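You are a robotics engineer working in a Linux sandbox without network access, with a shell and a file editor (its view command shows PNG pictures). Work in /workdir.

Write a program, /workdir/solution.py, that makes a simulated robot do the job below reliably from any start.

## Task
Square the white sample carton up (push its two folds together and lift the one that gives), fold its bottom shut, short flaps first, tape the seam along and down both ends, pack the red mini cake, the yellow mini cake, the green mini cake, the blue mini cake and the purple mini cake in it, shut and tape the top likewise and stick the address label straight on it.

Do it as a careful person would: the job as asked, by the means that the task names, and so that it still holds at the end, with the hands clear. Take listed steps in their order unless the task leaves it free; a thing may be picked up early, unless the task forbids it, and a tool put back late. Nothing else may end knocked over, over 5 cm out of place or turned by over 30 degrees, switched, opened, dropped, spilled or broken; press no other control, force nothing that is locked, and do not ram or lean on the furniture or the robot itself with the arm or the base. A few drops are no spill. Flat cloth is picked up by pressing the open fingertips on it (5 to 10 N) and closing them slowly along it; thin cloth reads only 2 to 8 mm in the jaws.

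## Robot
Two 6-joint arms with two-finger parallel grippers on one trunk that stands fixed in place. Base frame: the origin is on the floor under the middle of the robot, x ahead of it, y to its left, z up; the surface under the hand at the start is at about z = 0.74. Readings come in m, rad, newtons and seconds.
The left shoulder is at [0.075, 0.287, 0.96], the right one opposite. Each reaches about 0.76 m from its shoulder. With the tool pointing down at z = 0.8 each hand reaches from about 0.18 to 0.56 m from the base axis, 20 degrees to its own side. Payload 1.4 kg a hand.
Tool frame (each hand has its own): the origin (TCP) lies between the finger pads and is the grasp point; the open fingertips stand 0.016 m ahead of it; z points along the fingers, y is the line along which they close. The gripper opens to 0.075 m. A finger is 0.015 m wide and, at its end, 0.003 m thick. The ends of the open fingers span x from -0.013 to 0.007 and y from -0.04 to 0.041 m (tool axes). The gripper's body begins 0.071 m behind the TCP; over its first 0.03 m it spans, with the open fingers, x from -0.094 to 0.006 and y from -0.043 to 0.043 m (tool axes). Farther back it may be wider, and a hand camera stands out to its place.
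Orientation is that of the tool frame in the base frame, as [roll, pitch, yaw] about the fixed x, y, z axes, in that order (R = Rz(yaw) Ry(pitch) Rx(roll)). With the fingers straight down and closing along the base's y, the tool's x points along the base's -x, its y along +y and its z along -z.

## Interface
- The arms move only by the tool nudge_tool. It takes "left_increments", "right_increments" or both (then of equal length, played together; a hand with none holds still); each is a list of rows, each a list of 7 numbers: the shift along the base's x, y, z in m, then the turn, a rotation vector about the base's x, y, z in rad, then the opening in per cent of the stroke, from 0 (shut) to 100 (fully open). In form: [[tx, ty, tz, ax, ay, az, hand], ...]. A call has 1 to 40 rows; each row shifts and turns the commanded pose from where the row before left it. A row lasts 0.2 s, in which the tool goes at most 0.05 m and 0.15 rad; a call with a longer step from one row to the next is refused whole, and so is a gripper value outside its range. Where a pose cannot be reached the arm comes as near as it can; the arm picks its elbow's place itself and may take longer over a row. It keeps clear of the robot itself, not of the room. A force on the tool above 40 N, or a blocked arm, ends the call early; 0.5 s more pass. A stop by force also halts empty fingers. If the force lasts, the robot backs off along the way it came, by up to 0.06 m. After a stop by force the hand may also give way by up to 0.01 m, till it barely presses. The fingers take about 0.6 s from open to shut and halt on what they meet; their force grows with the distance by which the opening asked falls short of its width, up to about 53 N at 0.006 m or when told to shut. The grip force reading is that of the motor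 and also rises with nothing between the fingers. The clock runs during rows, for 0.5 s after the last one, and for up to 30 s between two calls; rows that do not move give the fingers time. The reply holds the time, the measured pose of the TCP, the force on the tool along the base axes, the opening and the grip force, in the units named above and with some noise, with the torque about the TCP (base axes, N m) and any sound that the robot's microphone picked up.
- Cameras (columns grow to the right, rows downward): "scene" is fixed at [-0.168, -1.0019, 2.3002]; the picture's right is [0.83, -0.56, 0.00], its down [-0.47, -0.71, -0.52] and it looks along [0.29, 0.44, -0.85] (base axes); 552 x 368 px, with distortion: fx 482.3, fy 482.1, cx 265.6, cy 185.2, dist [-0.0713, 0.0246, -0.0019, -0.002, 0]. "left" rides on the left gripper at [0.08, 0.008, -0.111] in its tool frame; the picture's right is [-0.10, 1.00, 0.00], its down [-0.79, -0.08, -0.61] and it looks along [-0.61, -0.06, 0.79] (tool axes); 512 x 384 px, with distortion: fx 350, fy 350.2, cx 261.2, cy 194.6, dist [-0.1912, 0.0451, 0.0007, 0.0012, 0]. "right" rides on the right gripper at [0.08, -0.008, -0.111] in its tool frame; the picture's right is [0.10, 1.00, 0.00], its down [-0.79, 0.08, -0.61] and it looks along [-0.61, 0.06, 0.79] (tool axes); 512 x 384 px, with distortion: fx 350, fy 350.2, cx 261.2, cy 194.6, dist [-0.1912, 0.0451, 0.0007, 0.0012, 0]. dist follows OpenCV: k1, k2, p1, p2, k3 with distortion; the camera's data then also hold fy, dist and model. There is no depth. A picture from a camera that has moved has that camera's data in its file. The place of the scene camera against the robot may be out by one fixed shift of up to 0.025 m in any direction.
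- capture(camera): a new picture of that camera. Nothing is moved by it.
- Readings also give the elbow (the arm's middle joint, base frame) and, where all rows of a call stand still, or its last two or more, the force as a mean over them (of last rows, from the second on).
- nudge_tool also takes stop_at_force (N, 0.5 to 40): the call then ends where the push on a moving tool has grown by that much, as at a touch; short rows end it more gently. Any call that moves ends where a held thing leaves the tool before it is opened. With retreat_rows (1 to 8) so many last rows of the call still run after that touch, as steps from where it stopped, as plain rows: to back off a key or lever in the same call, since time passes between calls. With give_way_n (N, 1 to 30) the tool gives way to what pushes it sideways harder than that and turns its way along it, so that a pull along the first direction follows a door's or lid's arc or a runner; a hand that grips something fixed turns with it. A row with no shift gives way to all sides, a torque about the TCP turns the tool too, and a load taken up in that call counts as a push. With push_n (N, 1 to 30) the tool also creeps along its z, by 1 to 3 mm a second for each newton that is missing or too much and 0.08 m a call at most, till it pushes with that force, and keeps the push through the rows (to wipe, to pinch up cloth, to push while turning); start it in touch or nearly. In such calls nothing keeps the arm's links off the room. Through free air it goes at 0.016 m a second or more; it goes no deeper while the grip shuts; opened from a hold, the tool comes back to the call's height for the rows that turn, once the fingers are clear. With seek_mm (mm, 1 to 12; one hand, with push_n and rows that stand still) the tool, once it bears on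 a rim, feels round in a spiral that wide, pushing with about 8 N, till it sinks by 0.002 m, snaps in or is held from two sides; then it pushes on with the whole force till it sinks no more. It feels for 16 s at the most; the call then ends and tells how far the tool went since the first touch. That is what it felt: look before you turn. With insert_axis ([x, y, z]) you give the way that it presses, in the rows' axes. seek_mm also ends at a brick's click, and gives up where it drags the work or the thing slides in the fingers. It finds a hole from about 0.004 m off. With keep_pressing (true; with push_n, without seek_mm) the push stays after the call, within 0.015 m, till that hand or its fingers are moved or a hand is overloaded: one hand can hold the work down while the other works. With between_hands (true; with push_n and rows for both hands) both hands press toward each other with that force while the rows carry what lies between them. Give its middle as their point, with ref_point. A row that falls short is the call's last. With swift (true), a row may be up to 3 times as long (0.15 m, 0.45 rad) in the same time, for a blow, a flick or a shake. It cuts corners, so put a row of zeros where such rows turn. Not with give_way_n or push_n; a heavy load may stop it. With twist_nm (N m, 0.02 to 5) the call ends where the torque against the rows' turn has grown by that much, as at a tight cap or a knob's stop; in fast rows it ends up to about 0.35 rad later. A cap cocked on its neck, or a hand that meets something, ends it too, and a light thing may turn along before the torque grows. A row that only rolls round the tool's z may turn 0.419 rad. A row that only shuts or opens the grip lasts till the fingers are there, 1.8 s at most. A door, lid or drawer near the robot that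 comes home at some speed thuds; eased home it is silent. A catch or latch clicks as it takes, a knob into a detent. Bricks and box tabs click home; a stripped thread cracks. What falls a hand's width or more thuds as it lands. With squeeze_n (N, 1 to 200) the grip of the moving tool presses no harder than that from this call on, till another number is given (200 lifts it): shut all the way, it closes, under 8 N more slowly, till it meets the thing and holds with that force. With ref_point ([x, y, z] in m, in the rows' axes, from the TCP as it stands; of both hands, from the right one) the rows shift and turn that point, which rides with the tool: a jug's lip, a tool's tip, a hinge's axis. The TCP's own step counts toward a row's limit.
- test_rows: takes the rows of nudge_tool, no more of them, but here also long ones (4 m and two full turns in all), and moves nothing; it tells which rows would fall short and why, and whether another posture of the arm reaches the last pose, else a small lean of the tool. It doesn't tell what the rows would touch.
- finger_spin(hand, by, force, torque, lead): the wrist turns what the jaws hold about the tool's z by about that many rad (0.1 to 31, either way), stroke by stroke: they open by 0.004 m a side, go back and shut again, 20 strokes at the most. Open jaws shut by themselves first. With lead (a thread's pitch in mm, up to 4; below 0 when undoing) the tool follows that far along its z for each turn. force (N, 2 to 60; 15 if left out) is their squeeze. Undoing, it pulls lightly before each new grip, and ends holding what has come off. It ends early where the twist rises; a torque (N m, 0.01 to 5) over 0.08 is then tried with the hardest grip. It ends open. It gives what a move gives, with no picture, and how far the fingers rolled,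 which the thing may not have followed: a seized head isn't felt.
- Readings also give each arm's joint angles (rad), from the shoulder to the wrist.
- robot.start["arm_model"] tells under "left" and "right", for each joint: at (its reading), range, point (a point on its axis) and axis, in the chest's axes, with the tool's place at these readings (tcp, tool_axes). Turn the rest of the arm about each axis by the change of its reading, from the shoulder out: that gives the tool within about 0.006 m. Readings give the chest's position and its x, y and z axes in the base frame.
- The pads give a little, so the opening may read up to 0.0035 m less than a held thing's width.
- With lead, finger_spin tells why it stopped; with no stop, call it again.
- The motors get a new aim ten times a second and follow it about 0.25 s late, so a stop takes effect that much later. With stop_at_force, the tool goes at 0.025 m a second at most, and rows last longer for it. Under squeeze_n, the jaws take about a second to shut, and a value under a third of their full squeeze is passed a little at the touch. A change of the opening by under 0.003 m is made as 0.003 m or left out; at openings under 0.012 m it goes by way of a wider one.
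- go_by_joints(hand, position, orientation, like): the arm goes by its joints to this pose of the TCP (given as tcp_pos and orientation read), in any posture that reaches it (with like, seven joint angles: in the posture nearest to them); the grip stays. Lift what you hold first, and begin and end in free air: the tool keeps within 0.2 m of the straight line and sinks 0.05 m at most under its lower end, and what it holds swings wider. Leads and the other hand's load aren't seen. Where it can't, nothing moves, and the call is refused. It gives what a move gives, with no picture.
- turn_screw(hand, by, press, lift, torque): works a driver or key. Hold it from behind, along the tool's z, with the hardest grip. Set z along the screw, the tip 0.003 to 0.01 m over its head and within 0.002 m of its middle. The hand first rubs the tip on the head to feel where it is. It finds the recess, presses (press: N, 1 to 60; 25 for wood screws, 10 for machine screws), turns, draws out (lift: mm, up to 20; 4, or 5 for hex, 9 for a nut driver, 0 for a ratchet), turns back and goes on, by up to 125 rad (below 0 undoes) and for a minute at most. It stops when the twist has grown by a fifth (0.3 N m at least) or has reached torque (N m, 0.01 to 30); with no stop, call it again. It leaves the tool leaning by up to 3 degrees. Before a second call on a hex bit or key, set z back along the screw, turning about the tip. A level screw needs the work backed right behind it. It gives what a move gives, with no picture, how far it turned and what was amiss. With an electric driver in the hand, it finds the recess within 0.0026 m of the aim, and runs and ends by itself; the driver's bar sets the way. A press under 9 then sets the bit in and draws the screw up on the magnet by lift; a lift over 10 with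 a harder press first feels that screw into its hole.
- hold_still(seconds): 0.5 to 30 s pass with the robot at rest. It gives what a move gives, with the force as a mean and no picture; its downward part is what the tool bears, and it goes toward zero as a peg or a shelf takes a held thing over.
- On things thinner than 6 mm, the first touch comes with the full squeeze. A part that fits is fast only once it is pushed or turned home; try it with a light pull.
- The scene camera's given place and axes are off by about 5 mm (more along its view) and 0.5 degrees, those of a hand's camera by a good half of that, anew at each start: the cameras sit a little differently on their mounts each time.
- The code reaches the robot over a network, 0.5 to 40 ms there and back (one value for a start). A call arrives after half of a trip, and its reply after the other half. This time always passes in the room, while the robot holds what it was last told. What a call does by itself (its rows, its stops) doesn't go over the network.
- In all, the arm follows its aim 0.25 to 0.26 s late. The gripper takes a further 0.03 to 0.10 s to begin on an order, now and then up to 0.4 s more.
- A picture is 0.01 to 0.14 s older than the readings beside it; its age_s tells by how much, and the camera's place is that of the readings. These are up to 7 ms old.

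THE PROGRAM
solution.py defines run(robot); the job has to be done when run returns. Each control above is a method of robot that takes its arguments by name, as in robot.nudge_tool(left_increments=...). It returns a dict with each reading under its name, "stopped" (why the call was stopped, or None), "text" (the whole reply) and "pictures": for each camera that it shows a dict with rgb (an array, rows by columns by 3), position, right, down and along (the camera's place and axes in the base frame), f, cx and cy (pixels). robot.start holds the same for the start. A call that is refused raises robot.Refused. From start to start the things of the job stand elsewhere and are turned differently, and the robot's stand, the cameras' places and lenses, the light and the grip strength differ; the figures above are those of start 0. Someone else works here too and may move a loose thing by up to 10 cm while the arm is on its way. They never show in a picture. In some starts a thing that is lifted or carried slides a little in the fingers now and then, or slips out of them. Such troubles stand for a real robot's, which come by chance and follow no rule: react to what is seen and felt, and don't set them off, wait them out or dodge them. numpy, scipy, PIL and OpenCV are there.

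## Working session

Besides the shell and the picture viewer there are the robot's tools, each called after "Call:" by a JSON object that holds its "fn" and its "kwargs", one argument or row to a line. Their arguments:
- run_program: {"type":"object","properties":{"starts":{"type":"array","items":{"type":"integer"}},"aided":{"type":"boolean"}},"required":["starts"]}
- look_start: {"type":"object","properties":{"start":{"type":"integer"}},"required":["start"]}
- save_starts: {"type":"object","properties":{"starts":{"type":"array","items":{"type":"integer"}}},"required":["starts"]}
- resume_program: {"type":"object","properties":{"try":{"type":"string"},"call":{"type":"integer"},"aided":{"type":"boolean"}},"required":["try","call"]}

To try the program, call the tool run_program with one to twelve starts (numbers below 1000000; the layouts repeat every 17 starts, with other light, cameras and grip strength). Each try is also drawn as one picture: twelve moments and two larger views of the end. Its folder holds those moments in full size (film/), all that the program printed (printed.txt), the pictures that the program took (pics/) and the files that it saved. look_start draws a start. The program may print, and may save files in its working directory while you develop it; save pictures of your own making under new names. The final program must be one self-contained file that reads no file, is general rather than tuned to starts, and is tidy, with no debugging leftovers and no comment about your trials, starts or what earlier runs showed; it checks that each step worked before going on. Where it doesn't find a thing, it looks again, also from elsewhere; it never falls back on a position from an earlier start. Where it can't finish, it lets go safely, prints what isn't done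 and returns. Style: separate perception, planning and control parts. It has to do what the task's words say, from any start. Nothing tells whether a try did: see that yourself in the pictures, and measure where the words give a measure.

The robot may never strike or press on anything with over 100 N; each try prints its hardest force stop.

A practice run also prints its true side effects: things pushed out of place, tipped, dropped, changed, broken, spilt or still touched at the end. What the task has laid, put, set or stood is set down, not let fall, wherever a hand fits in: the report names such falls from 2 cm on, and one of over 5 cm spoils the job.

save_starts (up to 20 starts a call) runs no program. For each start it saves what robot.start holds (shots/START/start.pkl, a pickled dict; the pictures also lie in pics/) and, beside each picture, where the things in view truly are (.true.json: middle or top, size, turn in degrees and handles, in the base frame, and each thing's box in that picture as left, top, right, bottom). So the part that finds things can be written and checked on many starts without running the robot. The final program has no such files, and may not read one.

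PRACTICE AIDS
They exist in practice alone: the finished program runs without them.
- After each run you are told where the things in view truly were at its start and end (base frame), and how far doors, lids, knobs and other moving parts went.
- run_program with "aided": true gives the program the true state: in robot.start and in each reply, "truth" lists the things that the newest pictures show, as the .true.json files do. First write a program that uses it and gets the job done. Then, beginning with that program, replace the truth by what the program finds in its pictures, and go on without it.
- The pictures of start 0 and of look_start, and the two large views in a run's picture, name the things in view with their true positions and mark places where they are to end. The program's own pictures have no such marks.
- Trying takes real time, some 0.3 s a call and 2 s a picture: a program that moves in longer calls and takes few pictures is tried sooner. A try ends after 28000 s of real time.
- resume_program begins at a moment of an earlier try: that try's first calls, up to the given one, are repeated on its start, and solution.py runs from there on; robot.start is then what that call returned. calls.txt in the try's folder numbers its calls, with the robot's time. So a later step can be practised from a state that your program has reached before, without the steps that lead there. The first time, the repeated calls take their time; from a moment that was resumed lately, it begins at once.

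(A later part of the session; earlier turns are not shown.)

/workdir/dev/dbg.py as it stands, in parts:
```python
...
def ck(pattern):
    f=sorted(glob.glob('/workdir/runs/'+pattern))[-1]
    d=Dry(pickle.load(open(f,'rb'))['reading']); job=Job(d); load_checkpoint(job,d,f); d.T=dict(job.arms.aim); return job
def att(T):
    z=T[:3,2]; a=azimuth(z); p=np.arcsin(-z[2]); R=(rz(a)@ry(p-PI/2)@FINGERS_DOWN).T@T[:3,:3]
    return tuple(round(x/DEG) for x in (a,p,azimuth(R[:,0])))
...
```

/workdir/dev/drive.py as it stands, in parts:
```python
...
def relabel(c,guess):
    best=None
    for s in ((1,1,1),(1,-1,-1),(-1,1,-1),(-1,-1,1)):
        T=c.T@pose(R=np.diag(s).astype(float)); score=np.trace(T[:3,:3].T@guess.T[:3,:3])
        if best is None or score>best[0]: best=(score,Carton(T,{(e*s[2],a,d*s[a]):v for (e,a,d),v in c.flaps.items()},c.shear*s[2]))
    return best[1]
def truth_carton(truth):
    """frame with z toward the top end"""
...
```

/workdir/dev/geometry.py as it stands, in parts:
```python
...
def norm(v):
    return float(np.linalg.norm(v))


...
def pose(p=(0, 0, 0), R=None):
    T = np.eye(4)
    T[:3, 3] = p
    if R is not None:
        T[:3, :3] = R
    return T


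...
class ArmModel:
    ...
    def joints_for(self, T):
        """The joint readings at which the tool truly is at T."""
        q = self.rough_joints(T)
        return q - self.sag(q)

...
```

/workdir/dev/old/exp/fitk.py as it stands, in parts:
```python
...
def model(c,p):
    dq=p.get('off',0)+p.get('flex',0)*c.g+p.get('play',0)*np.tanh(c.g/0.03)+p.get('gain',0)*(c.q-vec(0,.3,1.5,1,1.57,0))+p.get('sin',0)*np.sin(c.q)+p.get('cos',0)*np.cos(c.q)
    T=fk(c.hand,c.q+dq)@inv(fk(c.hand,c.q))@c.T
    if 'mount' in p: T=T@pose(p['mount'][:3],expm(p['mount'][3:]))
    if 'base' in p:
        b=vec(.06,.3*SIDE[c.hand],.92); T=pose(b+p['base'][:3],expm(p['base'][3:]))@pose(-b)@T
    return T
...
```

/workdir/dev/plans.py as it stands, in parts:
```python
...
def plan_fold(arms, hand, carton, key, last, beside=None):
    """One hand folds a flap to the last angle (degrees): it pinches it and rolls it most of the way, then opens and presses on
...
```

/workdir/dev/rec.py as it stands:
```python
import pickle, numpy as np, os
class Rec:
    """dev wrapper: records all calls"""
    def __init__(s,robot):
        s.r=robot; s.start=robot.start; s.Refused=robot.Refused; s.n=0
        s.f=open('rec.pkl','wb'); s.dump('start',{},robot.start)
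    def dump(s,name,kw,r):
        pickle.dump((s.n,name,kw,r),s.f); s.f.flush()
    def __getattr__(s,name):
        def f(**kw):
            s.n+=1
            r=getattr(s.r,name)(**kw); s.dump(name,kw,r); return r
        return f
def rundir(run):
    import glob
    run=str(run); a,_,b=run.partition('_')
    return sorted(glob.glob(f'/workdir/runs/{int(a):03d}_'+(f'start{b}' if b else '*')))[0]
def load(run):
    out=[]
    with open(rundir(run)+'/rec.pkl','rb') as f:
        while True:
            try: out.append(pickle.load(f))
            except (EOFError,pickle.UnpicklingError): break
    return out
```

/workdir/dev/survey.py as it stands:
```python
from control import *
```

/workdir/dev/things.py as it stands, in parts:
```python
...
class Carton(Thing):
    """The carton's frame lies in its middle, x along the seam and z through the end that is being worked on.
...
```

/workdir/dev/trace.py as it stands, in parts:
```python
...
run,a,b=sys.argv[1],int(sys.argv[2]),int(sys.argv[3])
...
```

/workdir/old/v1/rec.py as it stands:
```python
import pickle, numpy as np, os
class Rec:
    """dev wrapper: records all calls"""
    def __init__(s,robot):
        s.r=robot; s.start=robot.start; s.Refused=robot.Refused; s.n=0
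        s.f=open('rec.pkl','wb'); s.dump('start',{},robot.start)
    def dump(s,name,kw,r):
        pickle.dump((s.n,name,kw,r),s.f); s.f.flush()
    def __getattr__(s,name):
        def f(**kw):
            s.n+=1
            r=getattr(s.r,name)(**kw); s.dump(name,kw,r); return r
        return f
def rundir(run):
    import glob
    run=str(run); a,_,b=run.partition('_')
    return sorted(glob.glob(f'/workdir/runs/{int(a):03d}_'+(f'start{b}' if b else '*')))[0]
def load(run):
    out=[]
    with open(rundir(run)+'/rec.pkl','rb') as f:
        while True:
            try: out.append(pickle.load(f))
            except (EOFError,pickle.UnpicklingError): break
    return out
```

```bash
cd /workdir; cat dev/sl.sh dev/tr.sh dev/da.sh; cat dev/dbg.py
```

```text
aps first (two hands from inside). 031 call 179 'spread'.
#!/bin/bash
# sl.sh RUN START [from] [to] [width]
awk -v a=${3:-0} -v b=${4:-99999} '$2 ~ /^[0-9]+$/ {n=$2} n>=a && n<=b' /workdir/runs/$(printf %03d $1)_start$2/log.txt | grep -v "^TEXT.*\(heard\|force\|grip\)" | sed -E 's/ z\[[^]]*\]//; s/  +/ /g; s/\[ /[/g; s/ \/ (-?0 ){4}/ /; s/ \/ (90 ){4}/ /; s/ z-?[0-3] / /; s/like (1.00|0.9.) //; s/ ERR (-?[0-4] ){2}-?[01]\.. sh-?[0-2]\.. fl( -?[0-5]){4}$//; s/ ERR (-?[0-4] ){2}-?[01]\..$//; s/^SEE //; s/ at \[/ [/; s/ yaw / /; s/shear /s/; s/LRNF //; s/0\.([0-9]{2,3})/.\1/g; s/out of reach, approached as far as the arm can//; s/an arm was stopped//' | awk '/^HEARD/{printf "%s%s ", $2, substr($0,index($0,$3),8); h=1; next} {if(h)print ""; h=0; print}' | cut -c1-${5:-220}
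#!/bin/bash
# tr.sh RUN_S A B [l|r|b]: compact trace
case ${4:-b} in r) H='s/l\*?\[[^]]*\] w[0-9]+ //';; l) H='s/r\*?\[[^]]*\] w[0-9]+ //';; *) H='';; esac
/workdir/dev/py trace.py $1 $2 $3 | sed -E "$H; s/ z\[[^]]*\]//; s/ \/ [-0-9 ]*x\^/ ^/; s/LRNF //; s/yaw //; s/shear /s/; s/0\.([0-9]{2,3})/.\1/g; s/ \^-?0//; s/ 0 0 0 0//; s/ w0//g"
#!/bin/bash
# da.sh until layouts...: dry runs, two at a time
export OMP_NUM_THREADS=1 OPENBLAS_NUM_THREADS=1; u=$1; shift
echo "$@" | tr ' ' '\n' | xargs -P2 -I{} /workdir/dev/py dryall.py $u {} | sort -n
from dry import *
def ck(pattern):
    f=sorted(glob.glob('/workdir/runs/'+pattern))[-1]
    d=Dry(pickle.load(open(f,'rb'))['reading']); job=Job(d); load_checkpoint(job,d,f); d.T=dict(job.arms.aim); return job
def att(T):
    z=T[:3,2]; a=azimuth(z); p=np.arcsin(-z[2]); R=(rz(a)@ry(p-PI/2)@FINGERS_DOWN).T@T[:3,:3]
    return tuple(round(x/DEG) for x in (a,p,azimuth(R[:,0])))
def why(arms,hand,T,opening=None,carton=None,skip=(),ends=2):
    m=arms.model[hand]; q=m.rough_joints(T); M=np.minimum(q-JOINT_LOW,JOINT_HIGH-q); M[2]=min(M[2],.6*(q[2]-ELBOW_STRAIGHT-.2))
    S=arms.shape(hand,opening)[ends:]; C,R=arm_balls(m,q,S); w=[]
    for name,t in arms.things.items():
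        bl=(carton or t).blocks(skip) if name=='carton' else t.blocks()
        D=np.array([b.distance(C[0])-R for b in bl]); k,j=np.unravel_index(D.argmin(),D.shape); w.append((D.min(),'%s%d/b%d'%(name,k,j+ends)))
    w.append((Room(m,S,[Block(np.eye(4),(5,6),(5,6),(5,6))]).clearance(q)[0],'self'))
    return '%s %s J%d %.2f '%(tf(T,TIP),att(T),M.argmin()+1,M.min())+' '.join('%s %.0f'%(n,1000*d) for d,n in sorted(w)[:2])
```

```bash
cd /workdir/dev; export OMP_NUM_THREADS=1 OPENBLAS_NUM_THREADS=1; ./sl.sh 69 110 340 420; ./tr.sh 69_110 365 386 l; cat trace.py
```

```text
366 fold_far_flap [.428 -.231 .877] -53.7 s2.7 87 90 -29 48 off -9 -6 3.1 like .87
384 fold_alone [.445 -.221 .877] -56.7 s0.0 88 90 36 44 off 17 10 -3.1
390 hold_long_flaps [.408 -.236 .877] -55.2 s9.3 88 94 66 64 off -37 -15 1.5 like .87 ERR 14 -11 -0.7 sh7.0 fl -54 5 32 1
TROUBLE 390 the long flaps are not down < close:284 hold_long_flaps:269 confirm:21
RECOVER 391
404 recover [.386 -.219 .877] -52.1 s1.3 88 88 34 48 off -22 17 3.1 like .85
367 l[354 -42 1053] w75 [.428 -.231 .876] -54.1 s2.3 85 89 -28 47
368 l*[257 -231 1027] w35 [.428 -.231 .876] -54.1 s2.3 85 89 -28 47
369 l*[272 -219 987] w35 [.428 -.231 .876] -54.1 s2.3 85 89 -28 47
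370 l*[274 -219 981] w35 [.428 -.231 .876] -54.1 s2.3 85 89 -28 47
371 l*[275 -219 981] w2 [.428 -.231 .877] -53.8 s2.3 85 89 -29 47
372 l*[331 -174 970] w2 [.426 -.227 .877] -53.6 s0.2 87 89 43 43
373 l*[342 -168 955] w2 [.426 -.226 .876] -53.0 s-0.2 88 89 60 43
374 l*[338 -167 945] w20 [.427 -.225 .876] -53.1 s-0.2 88 89 58 43
375 l*[348 -164 940] w35 [.433 -.225 .876] -54.0 s0.5 88 89 59 43
376 l*[355 -162 938] w38 [.434 -.227 .876] -54.1 s-0.1 89 89 72 42
377 l*[357 -172 951] w39 [.44 -.232 .876] -53.5 s-1.1 88 89 59 42
378 l*[359 -175 951] w39 [.442 -.234 .876] -53.0 s-1.0 88 89 59 42
379 l[359 -175 951] w39 [.442 -.234 .876] -53.0 s-1.0 88 89 59 42
380 l*[355 -156 979] w41 [.444 -.221 .876] -56.4 s0.4 86 89 35 42
381 l*[307 -46 1033] w75 [.444 -.221 .876] -56.4 s0.4 86 89 35 42
382 l[308 -46 1033] w75 [.444 -.221 .876] -56.4 s0.4 86 89 35 42
385 l*[403 -156 1000] w75 [.444 -.222 .876] -56.7 s0.4 86 89 35 42
386 l*[387 -130 881] w75 [.394 -.225 .879] -54.5 s2.3 142 89 34 63 ^1
"""python trace.py RUN_START first last : per-call tips and true carton"""
from drive import *
from rec import load, rundir
run,a,b=sys.argv[1],int(sys.argv[2]),int(sys.argv[3])
cks=sorted(glob.glob(rundir(run)+'/ck_[0-9]*.pkl') or glob.glob('/workdir/runs/*_start%s/ck_*survey.pkl'%run.split('_')[1])); d=pickle.load(open(cks[-1],'rb')); M=d['arms']['model']
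guess=None; tr={}
for m in M.values(): m.load=(0.,vec(0,0,0))
for n,name,kw,r in load(run):
    now={t['name'].replace('white sample ','').replace('carton ',''):t for t in r.get('truth',[])}; tr.update(now)
    if not a<=n<=b or name not in('nudge_tool','hold_still'): continue
    s=''
    try:
        c,e=truth_carton({**{k:t for k,t in tr.items() if k=='left wall' and not any(f in now for f in('left wall','right wall'))},**now})
        for k,t in tr.items():
            w=k.split()
            if w[-1]=='flap': c.flaps[(1 if w[1]=='top' else -1,int(w[0] in('front','back')),1 if w[0] in('right','front') else -1)]=t['now']*DEG
        if guess is None: guess=Carton(pose(R=lying(-PI/2) if abs(c.T[2,2])<.7 else rz(-PI/2)))
        guess=c=relabel(c,guess); s=show(c).replace('at ','')+(' x^%.0f'%(np.arcsin(c.T[2,0])/DEG))
    except Exception as e: pass
    out='%d %s %s'%(n,' '.join('%s%s%s w%.0f'%(h[0],'*' if h+'_increments' in kw else '',(tf(M[h].true_pose(np.delete(r[h+'_joint angles'],2)),TIP)*1000).round().astype(int),1000*r[h+'_grip_width']) for h in SIDE),s)
    print(' '.join((out+' '+str(r['stopped'] or '')+' '+str(r.get('heard') or '')).split()).replace('[ ','[').replace(' ]',']'))
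```

```bash
cd /workdir/dev; ./sl.sh 69 104 250 420; cat lab.py
```

```text
279 fold_far_flap [.423 -.219 .877] -56.7 s2.7 87 90 -29 44 off -11 -4 3.1 like .89
297 fold_alone [.427 -.214 .877] -58.6 s0.0 89 92 52 38 off 4 5 -1.9
315 fold_alone [.419 -.224 .877] -55.6 s0.0 89 92 52 46 off -8 -10 3.1
327 slide_to [.441 -.222 .877] -53.0 s1.3 93 98 52 46 off 1 -2 -0.0 ERR -3 -0 -0.4 sh-0.1 fl 5 9 1 0
333 hold_long_flaps [.441 -.22 .877] -52.2 s1.3 90 90 90 90 off 0 2 0.8
THING 336 gun off 1 -1 -1.2 ERR -5 -1 -0.2
STAYS .88
LIFT 342 right gun width .0218
348rip 349rip 350rip 354rip 355rip 356rip, rip 360rip 361rip 362rip 363rip 368rip 369rip 371rip 373snap 
388 tape [.441 -.223 .877] -52.6 s1.3 90 90 90 90 off 0 -3 -0.4 like .79
TAPE 1.00 .048 .048 True
DONE 391 bottom t=689 real=1147 cpu=122
399 drag [.375 -.243 .877] -66.9 s1.3 90 90 90 90 off -5 -3 3.1 like .78
412 lay_down [.509 -.18 .828] -52.8 s-2.7 0 -2 -2 0 off -27 -5 14.1
"""dev harness: recording, truth, checkpoints"""
import pickle, json, os, sys, traceback
from survey import *
from rec import Rec, rundir, load
np.set_printoptions(precision=3,suppress=True,linewidth=200)
LOG=[None]
def log(*a):
    if LOG[0] is None: LOG[0]=open('log.txt','w')
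    print(*a,file=LOG[0],flush=True)
class Lab(Rec):
    def __init__(s,robot):
        s.truth={}; s.cakes=[]; s.all_cakes={}; super().__init__(robot)
    def dump(s,name,kw,r):
        super().dump(name,kw,r)
        for l in r.get('text','').split('\n'):
            if l and not l.startswith(('left_','right_','time','chest','taken','stops so far')) and 'joints allow' not in l: log('TEXT',s.n,l)
        ck=[t for t in r.get('truth',[]) if t['name']=='mini cake']
        if ck: s.cakes=ck
        s.all_cakes.update({tuple(np.round(t['centre'],2)):t for t in ck})
        for t in r.get('truth',[]): t['n']=s.n
        if r.get('heard'): log('HEARD',s.n,r['heard'])
        s.now={t['name'].replace('white sample ','').replace('carton ',''):t for t in r.get('truth',[])}
        s.truth.update(s.now)
    def angles(s):
        return ' '.join('%s=%.1f'%(''.join(w[0] if w!='back' else 'k' for w in k.split()),t['now']) for k,t in sorted(s.now.items()) if 'now' in t and (t['now']!=0 or 'wall' in k))
    def state(s):
        c=s.now.get('carton',{})
        return '[%d] %s %s yaw %s tilt %s'%(s.n,s.angles(),c.get('centre'),c.get('yaw'),c.get('tilt'))
def save(name,arms,**extra):
    r=arms.robot
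    pickle.dump(dict(n=r.n,model=arms.model,aim=arms.aim,goal=arms.goal,truth=r.truth,cakes=r.cakes,reading={k:v for k,v in arms.reading.items() if k!='pictures'},extra=extra),open('ck_%s.pkl'%name,'wb'))
    print('ck',name,r.n); log('ck',name,r.n)
def restore(robot,run,name):
    r=Lab(robot)
    if name=='survey':
        a=Arms(r); v,sc,m=pickle.load(open(rundir(run)+'/survey.pkl','rb')); a.aim={h:forward(h,PARK[h]) for h in SIDE}; a.adopt(m); r.n=51
        for _,_,_,x in load(run)[:53]:
            r.truth.update({t['name'].replace('white sample ','').replace('carton ',''):t for t in x.get('truth',[])})
        return r,a,{}
    d=pickle.load(open(rundir(run)+'/ck_%s.pkl'%name,'rb'))
    class Stub: start=d['reading']
    a=Arms(Stub); a.robot=r; a.model,a.aim,a.goal=d['model'],d['aim'],d['goal']; r.n=d['n']; r.truth={**d['truth'],**r.truth}; r.cakes=d['cakes']
    return r,a,d['extra']
def tip(T): return tf(T,TIP)
def camera_pose(arms,hand,eye,target,up):
    """tool pose that puts the camera at eye looking at target"""
    s=SIDE[hand]; C=pose((.08,.008*s,-.111),frame(vec(-.61,-.06*s,.79),x=vec(-.1*s,1,0)))
    return pose(eye,frame(np.asarray(target)-eye,y=up))@inv(C)
def aim_camera(arms,hand,eye,target):
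    c=[camera_pose(arms,hand,np.asarray(eye,float),np.asarray(target,float),expm(unit(np.asarray(target)-eye)*a)@vec(.3,.2,1)) for a in np.arange(0,6.28,.2)]
    T=max(c,key=arms.model[hand].margin); return T,arms.model[hand].margin(T)
def shot(arms,hand,eye,target,views):
    T,m=aim_camera(arms,hand,eye,target)
    if m<.02: log('no view',eye,m); return
    arms.jump(hand,arms.model[hand].joints_for(T)); arms.rest(); views.append(arms.look(hand)); pickle.dump(views,open('views.pkl','wb'))
```

```bash
cd /workdir/dev; export OMP_NUM_THREADS=1 OPENBLAS_NUM_THREADS=1; ./tr.sh 69_104 283 294 l; ./tr.sh 69_104 301 312 l;  ./tr.sh 69_110 405 420 l; ./tr.sh 69_110 783 794 l
cat > /tmp/f1.py <<'E'
from dbg import *
for pat in ('069_start110/ck_366*','069_start104/ck_279*'):
    job=ck(pat); a=job.arms; c=job.carton
    pinch,roll,press=plan_fold(a,'left',c,NEAR_FLAP,90)
    for s in roll+press:
        L=inv(c.T)@s.T
        print((tf(L,s.at)*1000).round(),(tf(s.T,TIP)*1000).round(),'z',L[:3,2].round(2),'y',L[:3,1].round(2),att(s.T),s.opening, a.model['left'].joints_for(s.T).round(2))
    print()
E
./py /tmp/f1.py
```

```text
283 l*[271 -199 981] w35 [.425 -.219 .876] -56.9 s2.3 85 89 -29 44
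284 l*[272 -199 980] w3 [.426 -.219 .877] -56.8 s2.3 85 89 -29 44
285 l*[333 -160 969] w3 [.425 -.219 .877] -57.2 s-0.1 86 89 43 38
286 l*[342 -155 954] w3 [.425 -.217 .877] -56.4 s-0.5 88 89 60 38
287 l*[341 -152 945] w20 [.425 -.217 .876] -56.4 s-0.5 88 89 59 38
288 l*[351 -147 938] w34 [.428 -.217 .876] -56.8 s-0.3 88 89 64 37
289 l*[356 -145 932] w41 [.429 -.218 .876] -56.7 s0.2 89 89 78 37
290 l*[365 -144 931] w41 [.429 -.218 .876] -56.7 s-0.2 90 90 90 37
291 l*[365 -144 931] w41 [.429 -.218 .876] -56.7 s-0.2 90 90 90 37
292 l[365 -144 931] w41 [.429 -.218 .876] -56.7 s-0.2 90 90 90 37
293 l*[361 -141 979] w41 [.431 -.214 .876] -58.4 s-0.2 88 89 52 37
294 l*[341 -34 1047] w73 [.431 -.214 .876] -58.4 s-0.2 88 89 52 37
301 l*[419 -106 976] w35 [.431 -.214 .876] -58.4 s-0.2 88 89 52 37
302 l*[418 -107 976] w3 [.431 -.214 .876] -58.4 s0.2 88 89 51 38
303 l*[413 -112 969] w3 [.431 -.216 .876] -58.9 s-0.2 88 89 51 45
304 l*[405 -117 954] w3 [.432 -.215 .876] -58.7 s0.3 88 89 51 61
305 l*[399 -116 935] w20 [.431 -.214 .877] -58.4 s0.7 88 89 51 71
306 l*[397 -119 938] w34 [.429 -.217 .876] -58.5 s0.8 88 89 51 65
307 l*[392 -122 933] w40 [.428 -.218 .876] -58.3 s1.1 89 89 51 78
308 l*[396 -126 944] w41 [.431 -.223 .876] -58.1 s1.6 89 89 51 69
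309 l*[397 -128 944] w41 [.431 -.225 .876] -58.3 s1.6 89 89 51 69
310 l[397 -128 944] w41 [.431 -.225 .876] -58.3 s1.6 89 89 51 69
311 l*[387 -126 980] w40 [.422 -.225 .876] -55.4 s1.4 88 89 51 46
312 l*[347 -38 1063] w73 [.422 -.225 .876] -55.3 s1.4 88 89 51 46
405 l[338 -22 1034] w75 [.388 -.218 .876] -52.2 s2.3 88 89 34 49
406 l*[302 -156 1011] w35 [.388 -.218 .876] -52.2 s2.3 88 89 34 49
407 l*[283 -172 982] w35 [.388 -.218 .876] -52.2 s2.3 88 89 34 49
408 l*[283 -173 976] w35 [.388 -.218 .876] -52.2 s2.3 88 89 34 49
409 l*[283 -173 976] w2 [.387 -.218 .876] -51.9 s2.3 88 89 34 49
410 l*[292 -166 968] w2 [.389 -.215 .877] -51.4 s2.1 89 89 44 49
411 l*[300 -160 954] w2 [.389 -.216 .876] -51.4 s2.1 89 89 61 49
412 l*[300 -158 944] w21 [.389 -.215 .876] -51.2 s2.2 89 89 60 49
413 l*[305 -153 938] w34 [.391 -.214 .876] -51.3 s2.2 90 89 64 49
414 l*[312 -152 936] w41 [.392 -.214 .876] -51.4 s1.5 89 89 74 49
415 l*[313 -157 945] w42 [.394 -.216 .876] -51.5 s-0.4 88 89 70 49
416 l*[316 -160 946] w41 [.395 -.219 .876] -51.2 s-1.1 88 89 70 48
417 l[316 -160 946] w41 [.395 -.219 .876] -51.2 s-1.1 88 89 70 48
418 l*[314 -146 980] w41 [.401 -.206 .876] -54.9 s0.3 87 89 39 48
419 l*[264 -33 1035] w73 [.401 -.206 .876] -54.9 s0.3 87 89 39 48
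420 l[264 -33 1035] w73 [.401 -.206 .876] -54.9 s0.3 87 89 39 48
783 l*[292 -217 897] w35 [.439 -.221 .792] -53.1 s-2.3 89 85 -28 45
784 l*[292 -217 897] w3 [.439 -.221 .792] -53.1 s-2.3 89 85 -29 45
785 l*[350 -174 886] w3 [.444 -.223 .792] -52.9 s-0.7 87 87 43 42
786 l*[360 -167 872] w3 [.444 -.223 .793] -52.7 s-0.7 88 87 60 42
787 l*[357 -166 861] w21 [.444 -.223 .792] -52.8 s-0.7 88 87 59 42
788 l*[363 -164 859] w35 [.444 -.223 .792] -52.8 s-0.7 88 87 60 42
789 l*[371 -162 851] w41 [.444 -.223 .792] -52.8 s-0.7 89 87 76 42
790 l*[373 -165 858] w42 [.449 -.226 .792] -52.7 s-0.7 89 87 75 42
791 l*[374 -165 858] w42 [.449 -.226 .792] -52.7 s-0.7 89 87 75 42
792 l[374 -165 858] w41 [.449 -.226 .792] -52.7 s-0.7 89 87 75 42
793 l*[374 -151 894] w41 [.454 -.218 .792] -57.8 s-0.7 87 87 42 42
794 l*[358 -34 964] w75 [.454 -.216 .792] -58.2 s-0.7 87 87 42 42
[-101.  -89.  110.] [ 296. -203.  987.] z [ 0.98  0.01 -0.17] y [0.   1.   0.04] (-53, 10, 3) None [ 1.21  0.32  2.04 -0.61  1.83 -0.04]
[-101.  -62.  105.] [ 318. -187.  982.] z [ 0.98 -0.07 -0.16] y [ 0.    0.91 -0.41] (-58, 9, -24) None [ 1.06  0.31  2.12 -0.71  1.6   0.38]
[-101.  -44.   93.] [ 333. -176.  969.] z [ 0.98 -0.12 -0.12] y [ 0.    0.71 -0.71] (-61, 7, -45) None [ 0.95  0.38  2.18 -0.87  1.44  0.73]
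[-101.  -34.   79.] [ 341. -170.  955.] z [ 0.98 -0.15 -0.08] y [ 0.    0.47 -0.88] (-63, 5, -62) None [ 0.89  0.49  2.21 -1.05  1.35  1.02]
[-101.  -31.   74.] [ 347. -165.  942.] z [ 0.94 -0.29 -0.19] y [ 0.    0.54 -0.84] (-71, 11, -59) 0.02 [ 0.82  0.49  2.11 -0.83  1.14  0.89]
[-101.  -29.   68.] [ 356. -159.  934.] z [ 0.87 -0.3  -0.4 ] y [ 0.   0.8 -0.6] (-73, 24, -41) 0.034 [ 0.82  0.43  1.91 -0.33  1.14  0.47]
[-101.  -27.   57.] [ 362. -154.  929.] z [ 0.87 -0.13 -0.48] y [ 0.    0.97 -0.26] (-62, 29, -17) 0.04 [ 0.91  0.39  1.88 -0.19  1.39  0.16]
[-101.  -27.   52.] [ 363. -154.  930.] z [ 0.87  0.04 -0.5 ] y [0.   1.   0.09] (-51, 30, 6) 0.04 [ 1.01  0.39  1.85 -0.15  1.66 -0.09]

[-101.  -89.  110.] [ 293. -184.  987.] z [ 0.98  0.01 -0.17] y [-0.    1.    0.04] (-56, 10, 3) None [ 1.2   0.24  2.14 -0.67  1.81  0.03]
[-101.  -62.  105.] [ 316. -169.  982.] z [ 0.98 -0.07 -0.16] y [-0.    0.91 -0.41] (-61, 9, -24) None [ 1.04  0.24  2.2  -0.76  1.56  0.45]
[-101.  -44.   93.] [ 331. -159.  969.] z [ 0.98 -0.12 -0.12] y [-0.    0.71 -0.71] (-64, 7, -45) None [ 0.93  0.33  2.25 -0.92  1.4   0.8 ]
[-101.  -34.   79.] [ 340. -153.  955.] z [ 0.98 -0.15 -0.08] y [-0.    0.47 -0.88] (-66, 5, -62) None [ 0.86  0.44  2.27 -1.11  1.31  1.1 ]
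[-101.  -31.   74.] [ 346. -149.  942.] z [ 0.94 -0.29 -0.19] y [-0.    0.54 -0.84] (-74, 11, -59) 0.02 [ 0.79  0.45  2.16 -0.87  1.1   0.95]
[-101.  -29.   68.] [ 355. -143.  934.] z [ 0.87 -0.3  -0.4 ] y [-0.   0.8 -0.6] (-76, 24, -41) 0.034 [ 0.8   0.39  1.97 -0.36  1.1   0.52]
[-101.  -27.   57.] [ 361. -139.  929.] z [ 0.87 -0.13 -0.48] y [-0.    0.97 -0.26] (-65, 29, -17) 0.04 [ 0.89  0.34  1.95 -0.24  1.36  0.21]
[-101.  -27.   52.] [ 362. -138.  930.] z [ 0.87  0.04 -0.5 ] y [-0.    1.    0.09] (-54, 30, 6) 0.04 [ 1.    0.32  1.94 -0.21  1.63 -0.04]
```

```bash
cd /workdir/dev; export OMP_NUM_THREADS=1 OPENBLAS_NUM_THREADS=1; ./sl.sh 69 110 520 800 150; cat > /tmp/f2.py <<'E'
from drive import *
from rec import load, rundir
import sys
run=sys.argv[1]; ns=list(map(int,sys.argv[2:]))
for n,name,kw,r in load(run):
    if n in ns:
        now={t['name'].replace('white sample ','').replace('carton ',''):t for t in r.get('truth',[])}
        try:
            c,e=truth_carton(now); c=relabel(c,Carton(pose(R=rz(-PI/3))))
        except Exception as e: print(n,'no carton'); continue
        print(n,[(tf(inv(c.T),t['centre'])*1000).round().astype(int).tolist()+[t.get('tilt')] for t in r['truth'] if t['name']=='mini cake'])
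E
./py /tmp/f2.py 69_110 660 665 670 675 680 685 690 700 720 740 760
```

```text
522 lay_down [.488 -.256 .828] -56.8 s-1.3 0 0 6 0 off -65 -6 23.3
533 stand_up [.412 -.224 .792] -74.2 s0.0 0 2 2 8 off -28 -4 -4.2
TEXT 543 left hand : row 12 (row 12: the arm would meet the other arm; short by .007 m and .052 rad)
549 spread [.444 -.22 .792] -58.2 s0.0 -2 2 -29 -23 off 4 0 0.8
DONE 549 turn t=987 real=1559 cpu=176
THING 553 red off 1 1 0.0
LIFT 556 right red width .0526
570 pack [.444 -.221 .792] -59.0 s0.0 -2 4 -29 -19 off 0 -1 -0.8
DONE 570 red t=1028 real=1629 cpu=180
THING 574 yellow off -0 2 0.0
LIFT 577 left yellow width .0533
THING 589 yellow off 4 -4 0.0
LIFT 592 right yellow width .0536
606 pack [.443 -.222 .792] -58.2 s0.0 2 2 -29 -23 off -1 -1 0.8
DONE 606 yellow t=1088 real=1708 cpu=186
THING 610 green off 1 3 0.0
LIFT 613 right green width .0533
630 pack [.441 -.22 .792] -59.4 s-1.3 2 2 -29 -19 off -2 2 -1.1 like .89
DONE 630 green t=1130 real=1760 cpu=191
THING 634 blue off 0 4 0.0
LIFT 637 right blue width .0533
651 pack [.441 -.221 .792] -59.4 s0.0 2 2 -29 -19 off -0 -1 -0.0 like .88
DONE 651 blue t=1167 real=1803 cpu=195
THING 655 purple off -3 19 0.0 like .80 ERR -7 6 -0.0
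THING 658 purple off -1 -2 0.0 like .70 ERR -8 4 -0.0
LIFT 663 right purple width .0576
679 pack [.441 -.221 .792] -59.0 s0.0 2 2 -29 -19 off 0 -0 0.4 like .86
DONE 679 purple t=1211 real=1860 cpu=200
697 fold_alone [.44 -.217 .792] -58.6 s0.0 2 58 -29 -19 off -1 4 0.4 like .84
714 crease [.44 -.216 .792] -58.6 s0.0 2 76 -29 -21 off 0 1 0.0 like .83
731 crease [.44 -.217 .792] -58.6 s-1.3 2 76 -29 -21 off -0 -1 0.0 like .83
748 crease [.441 -.217 .792] -58.2 s-1.3 2 76 -29 -19 off 1 0 0.4 like .83
779 fold_far_flap [.441 -.22 .792] -52.9 s-2.7 89 84 -29 46 off 0 -3 5.3 like .81
797 fold_alone [.454 -.216 .792] -57.5 s-1.3 87 88 42 42 off 13 4 -4.6 like .84
660 [[-85, 42, -25, 0], [-84, -39, -25, 0], [-26, -41, -26, 7], [-217, 197, -22, 54]]
665 [[-85, 42, -25, 0], [-84, -39, -25, 0], [-26, -41, -26, 7], [29, 5, 115, 41]]
670 [[-85, 42, -25, 0], [-84, -39, -25, 0], [-26, -41, -26, 7], [42, 0, -1, 41]]
675 [[-85, 42, -25, 0], [-84, -39, -25, 0], [-26, -41, -26, 7], [40, -12, -25, 0]]
680 [[-85, 42, -25, 0], [-84, -39, -25, 0], [-22, 43, -26, 6], [-26, -41, -26, 7], [40, -12, -25, 0]]
685 [[-84, 43, -25, 0], [-84, -38, -25, 0], [-22, 43, -26, 6], [-26, -41, -26, 7], [40, -12, -25, 0]]
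690 [[-84, 43, -26, 0], [-84, -39, -26, 0], [-23, 43, -26, 6], [-26, -41, -27, 7], [39, -11, -25, 0]]
700 [[-86, 42, -25, 0], [-84, -39, -25, 0], [-22, 43, -26, 6], [-26, -41, -26, 7], [40, -11, -25, 0]]
720 [[-84, 42, -25, 0], [-84, -39, -25, 0], [-21, 43, -26, 6], [-26, -41, -26, 6], [41, -12, -25, 0]]
740 [[-83, 41, -25, 0], [-83, -40, -25, 0], [-20, 42, -26, 5], [-24, -42, -26, 6], [42, -11, -25, 0]]
760 [[-83, 43, -25, 0], [-84, -39, -25, 0], [-20, 42, -26, 5], [-24, -40, -26, 6], [41, -11, -25, 0]]
```

```bash
cd /workdir/dev; export OMP_NUM_THREADS=1 OPENBLAS_NUM_THREADS=1; cat > /tmp/f3.py <<'E'
from drive import *
from rec import load, rundir
import sys
run=sys.argv[1]; p=vec(float(sys.argv[2]),float(sys.argv[3])); last=None
for n,name,kw,r in load(run):
    for t in r.get('truth',[]):
        if t['name']=='mini cake' and norm(np.array(t['centre'][:2])-p)<float(sys.argv[4]):
            key=(tuple(np.round(np.array(t['centre'])*250)),round(t.get('tilt',0)/3))
            if key!=last: print(n,t['centre'],t.get('tilt'))
            last=key
E
./py /tmp/f3.py 69_110 0.498 0.067 0.045 | head -40; ls ../runs/069_start110/pics | tail -150 | head -5; grep FOUND ../runs/069_start110/log.txt
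```

```text
77 [0.502, 0.051, 0.833] 9
78 [0.493, 0.051, 0.782] 51
79 [0.497, 0.053, 0.781] 51
80 [0.497, 0.053, 0.77] 51
81 [0.497, 0.058, 0.77] 54
82 [0.499, 0.063, 0.77] 54
660 [0.498, 0.066, 0.77] 54
661 [0.497, 0.067, 0.77] 55
663 [0.499, 0.07, 0.77] 55
664 [0.503, 0.066, 0.832] 55
356_left.json
356_left.png
357_right.json
357_right.png
374_left.json
FOUND gun [ 0.37 -0.71] [4 2 -0.2] carton [ 0.37 -0.41] [4 -1 0.5] feeder [0.59 0.01] [-1 -0 -0.5] red [0.32 0.08] [0 -1 0.0] yellow [0.43 0.12] [-1 -0 0.0] green [ 0.34 -0.1 ] [1 -1 0.0] blue [0.41 0.03] [-1 -0 0.0] purple [ 0.51 -0.15] [-0 -0 0.0]
```

```bash
cd /workdir/dev; export OMP_NUM_THREADS=1 OPENBLAS_NUM_THREADS=1; ./sl.sh 69 110 50 90 150; ./tr.sh 69_110 68 83 b | cut -c1-70; ./py /tmp/f3.py 69_110 0.51 -0.05 0.11 | head -20; cat > /tmp/f4.py <<'E'
from drive import *
from rec import load, rundir
import sys
for n,name,kw,r in load('69_110'):
    if n in (77,78,79):
        print(n,[(t['name'],t['centre'],t.get('size'),t.get('yaw')) for t in r['truth'] if 'label' in t['name'] or 'feed' in t['name']])
E
./py /tmp/f4.py; ls ../runs/069_start110/pics | grep -E "^(07|08|65)" | grep png
```

```text
DONE 51 survey t=40 real=92 cpu=38
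THING 54 green off -1 -1 0.0
LIFT 59 left green width .0544
THING 71 purple off 1 0 0.0
LIFT 75 right purple width .0536
68 l*[275 419 1061] w75 r[251 -459 1064] w75 [.364 -.414 .748] -112.2 
69 l[275 418 1061] w75 r*[511 -148 819] w75 [.364 -.414 .748] -112.3 s
70 l[275 418 1061] w75 r[511 -148 819] w75 [.364 -.414 .748] -112.3 s8
72 l[275 418 1061] w75 r*[515 -146 763] w75 [.364 -.414 .748] -112.3 s
73 l[275 418 1061] w75 r*[511 -144 757] w75 [.364 -.414 .748] -112.3 s
74 l[275 418 1061] w75 r*[511 -145 756] w75 [.364 -.414 .748] -112.3 s
75 l[275 418 1061] w75 r*[510 -145 755] w54 [.364 -.414 .748] -112.3 s
76 l[275 418 1061] w75 r*[509 -147 817] w54 [.364 -.414 .748] -112.3 s
77 l[275 418 1061] w75 r*[508 50 827] w54 [.363 -.414 .736] -112.5 s88
78 l[275 418 1061] w75 r*[500 49 776] w54 [.363 -.414 .736] -112.5 s88
79 l[275 418 1061] w75 r*[504 52 775] w54 [.363 -.414 .736] -112.5 s88
80 l[275 418 1061] w75 r*[505 51 762] w54 [.363 -.414 .736] -112.5 s88
81 l[275 418 1061] w75 r*[504 52 761] w75 [.363 -.414 .736] -112.5 s88
82 l[275 418 1061] w75 r*[499 46 804] w75 [.363 -.414 .736] -112.5 s88
83 l[275 418 1061] w75 r*[499 46 803] w75 [.363 -.414 .736] -112.5 s88
0 [0.506, -0.151, 0.76] 0
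76 [0.504, -0.151, 0.822] 0
77 [0.502, 0.051, 0.833] 9
78 [0.493, 0.051, 0.782] 51
79 [0.497, 0.053, 0.781] 51
80 [0.497, 0.053, 0.77] 51
81 [0.497, 0.058, 0.77] 54
561 [0.441, -0.135, 0.785] 15
562 [0.437, -0.132, 0.78] 15
564 [0.436, -0.124, 0.767] 0
566 [0.434, -0.125, 0.767] 0
580 [0.435, -0.126, 0.767] 0
601 [0.434, -0.127, 0.767] 0
684 [0.432, -0.125, 0.767] 0
702 [0.431, -0.122, 0.767] 0
704 [0.432, -0.123, 0.767] 0
767 [0.434, -0.128, 0.767] 0
793 [0.442, -0.125, 0.767] 0
794 [0.443, -0.124, 0.767] 0
77 [('address label', [0.577, 0.021, 0.815], [0.076, 0.114, 0.0], -122.0), ('label feeder', [0.599, 0.007, 0.777], [0.12, 0.118, 0.075], -122.0)]
78 [('address label', [0.577, 0.021, 0.815], [0.076, 0.114, 0.0], -122.0), ('label feeder', [0.599, 0.007, 0.777], [0.12, 0.118, 0.075], -122.0)]
79 [('address label', [0.577, 0.021, 0.815], [0.076, 0.114, 0.0], -122.0), ('label feeder', [0.599, 0.007, 0.777], [0.12, 0.118, 0.075], -122.0)]
083_right.png
655_left.png
656_right.png
```

```bash
cd /workdir/dev; export OMP_NUM_THREADS=1 OPENBLAS_NUM_THREADS=1; ls ../runs | tail -12; grep -h "MOVED\|THING" ../runs/06[789]*/log.txt | awk '{print}' | grep -v "off -\?[0-9] -\?[0-9] " | head -20; ./tr.sh 69_104 526 537 l; cat ../runs/069_start104/printed.txt | head; ls ../runs/069_start104 | grep -v "^ck_\|^see_"
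```

```text
067_start22
067_start23
067_start24
067_start25
067_start26
067_start29
067_start30
067_start31
068_start16
068_start21
069_start104
069_start110
MOVED yellow -40 -138 0.0
MOVED gun 27 95 -23.5
MOVED gun 125 107 -13.0
THING 655 purple off -3 19 0.0 like 0.80 ERR -7 6 -0.0
527 l*[502 60 764] w75 [.43 -.223 .792] -58.3 s-1.3 -1 0 -28 -28
528 l*[497 66 756] w75 [.43 -.223 .792] -58.3 s-1.3 -1 0 -28 -28
529 l*[499 65 756] w53 [.43 -.223 .792] -58.3 s-1.3 -1 0 -28 -28
530 l*[497 64 816] w53 [.43 -.223 .792] -58.3 s-1.3 -1 0 -28 -28
531 l*[330 -84 810] w53 [.371 -.279 .792] -31.8 s-1.3 0 0 -28 -28
532 l*[345 -105 802] w53 [.373 -.296 .793] -33.1 s-1.3 0 0 -28 -32
533 l*[317 -72 754] w53 [.399 -.317 .829] -14.9 s-1.3 0 0 -28 -32
534 l*[317 -72 753] w53 [0.4 -.317 .829] -14.7 s-1.3 0 0 -28 -31
535 l*[315 -71 741] w75 [.404 -.321 .833] -11.3 s-1.3 0 0 -27 -31
536 l*[322 -78 806] w75 [.394 -.37 .792] -11.6 s-1.3 0 0 -27 -27
537 l*[322 -79 807] w75 [.394 -.37 .792] -11.6 s-1.3 0 0 -27 -27
Trouble: the flat carton does not come to its place.
Trouble: the blue cake does not show in the carton.
Trouble: the blue cake is not to be found.
Trouble: the blue cake is not to be found.
Trouble: the blue cake is not to be found.
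FAILED 763 blue Stop()
calls.txt
film
film.png
log.txt
pics
printed.txt
rec.pkl
solution.py
```

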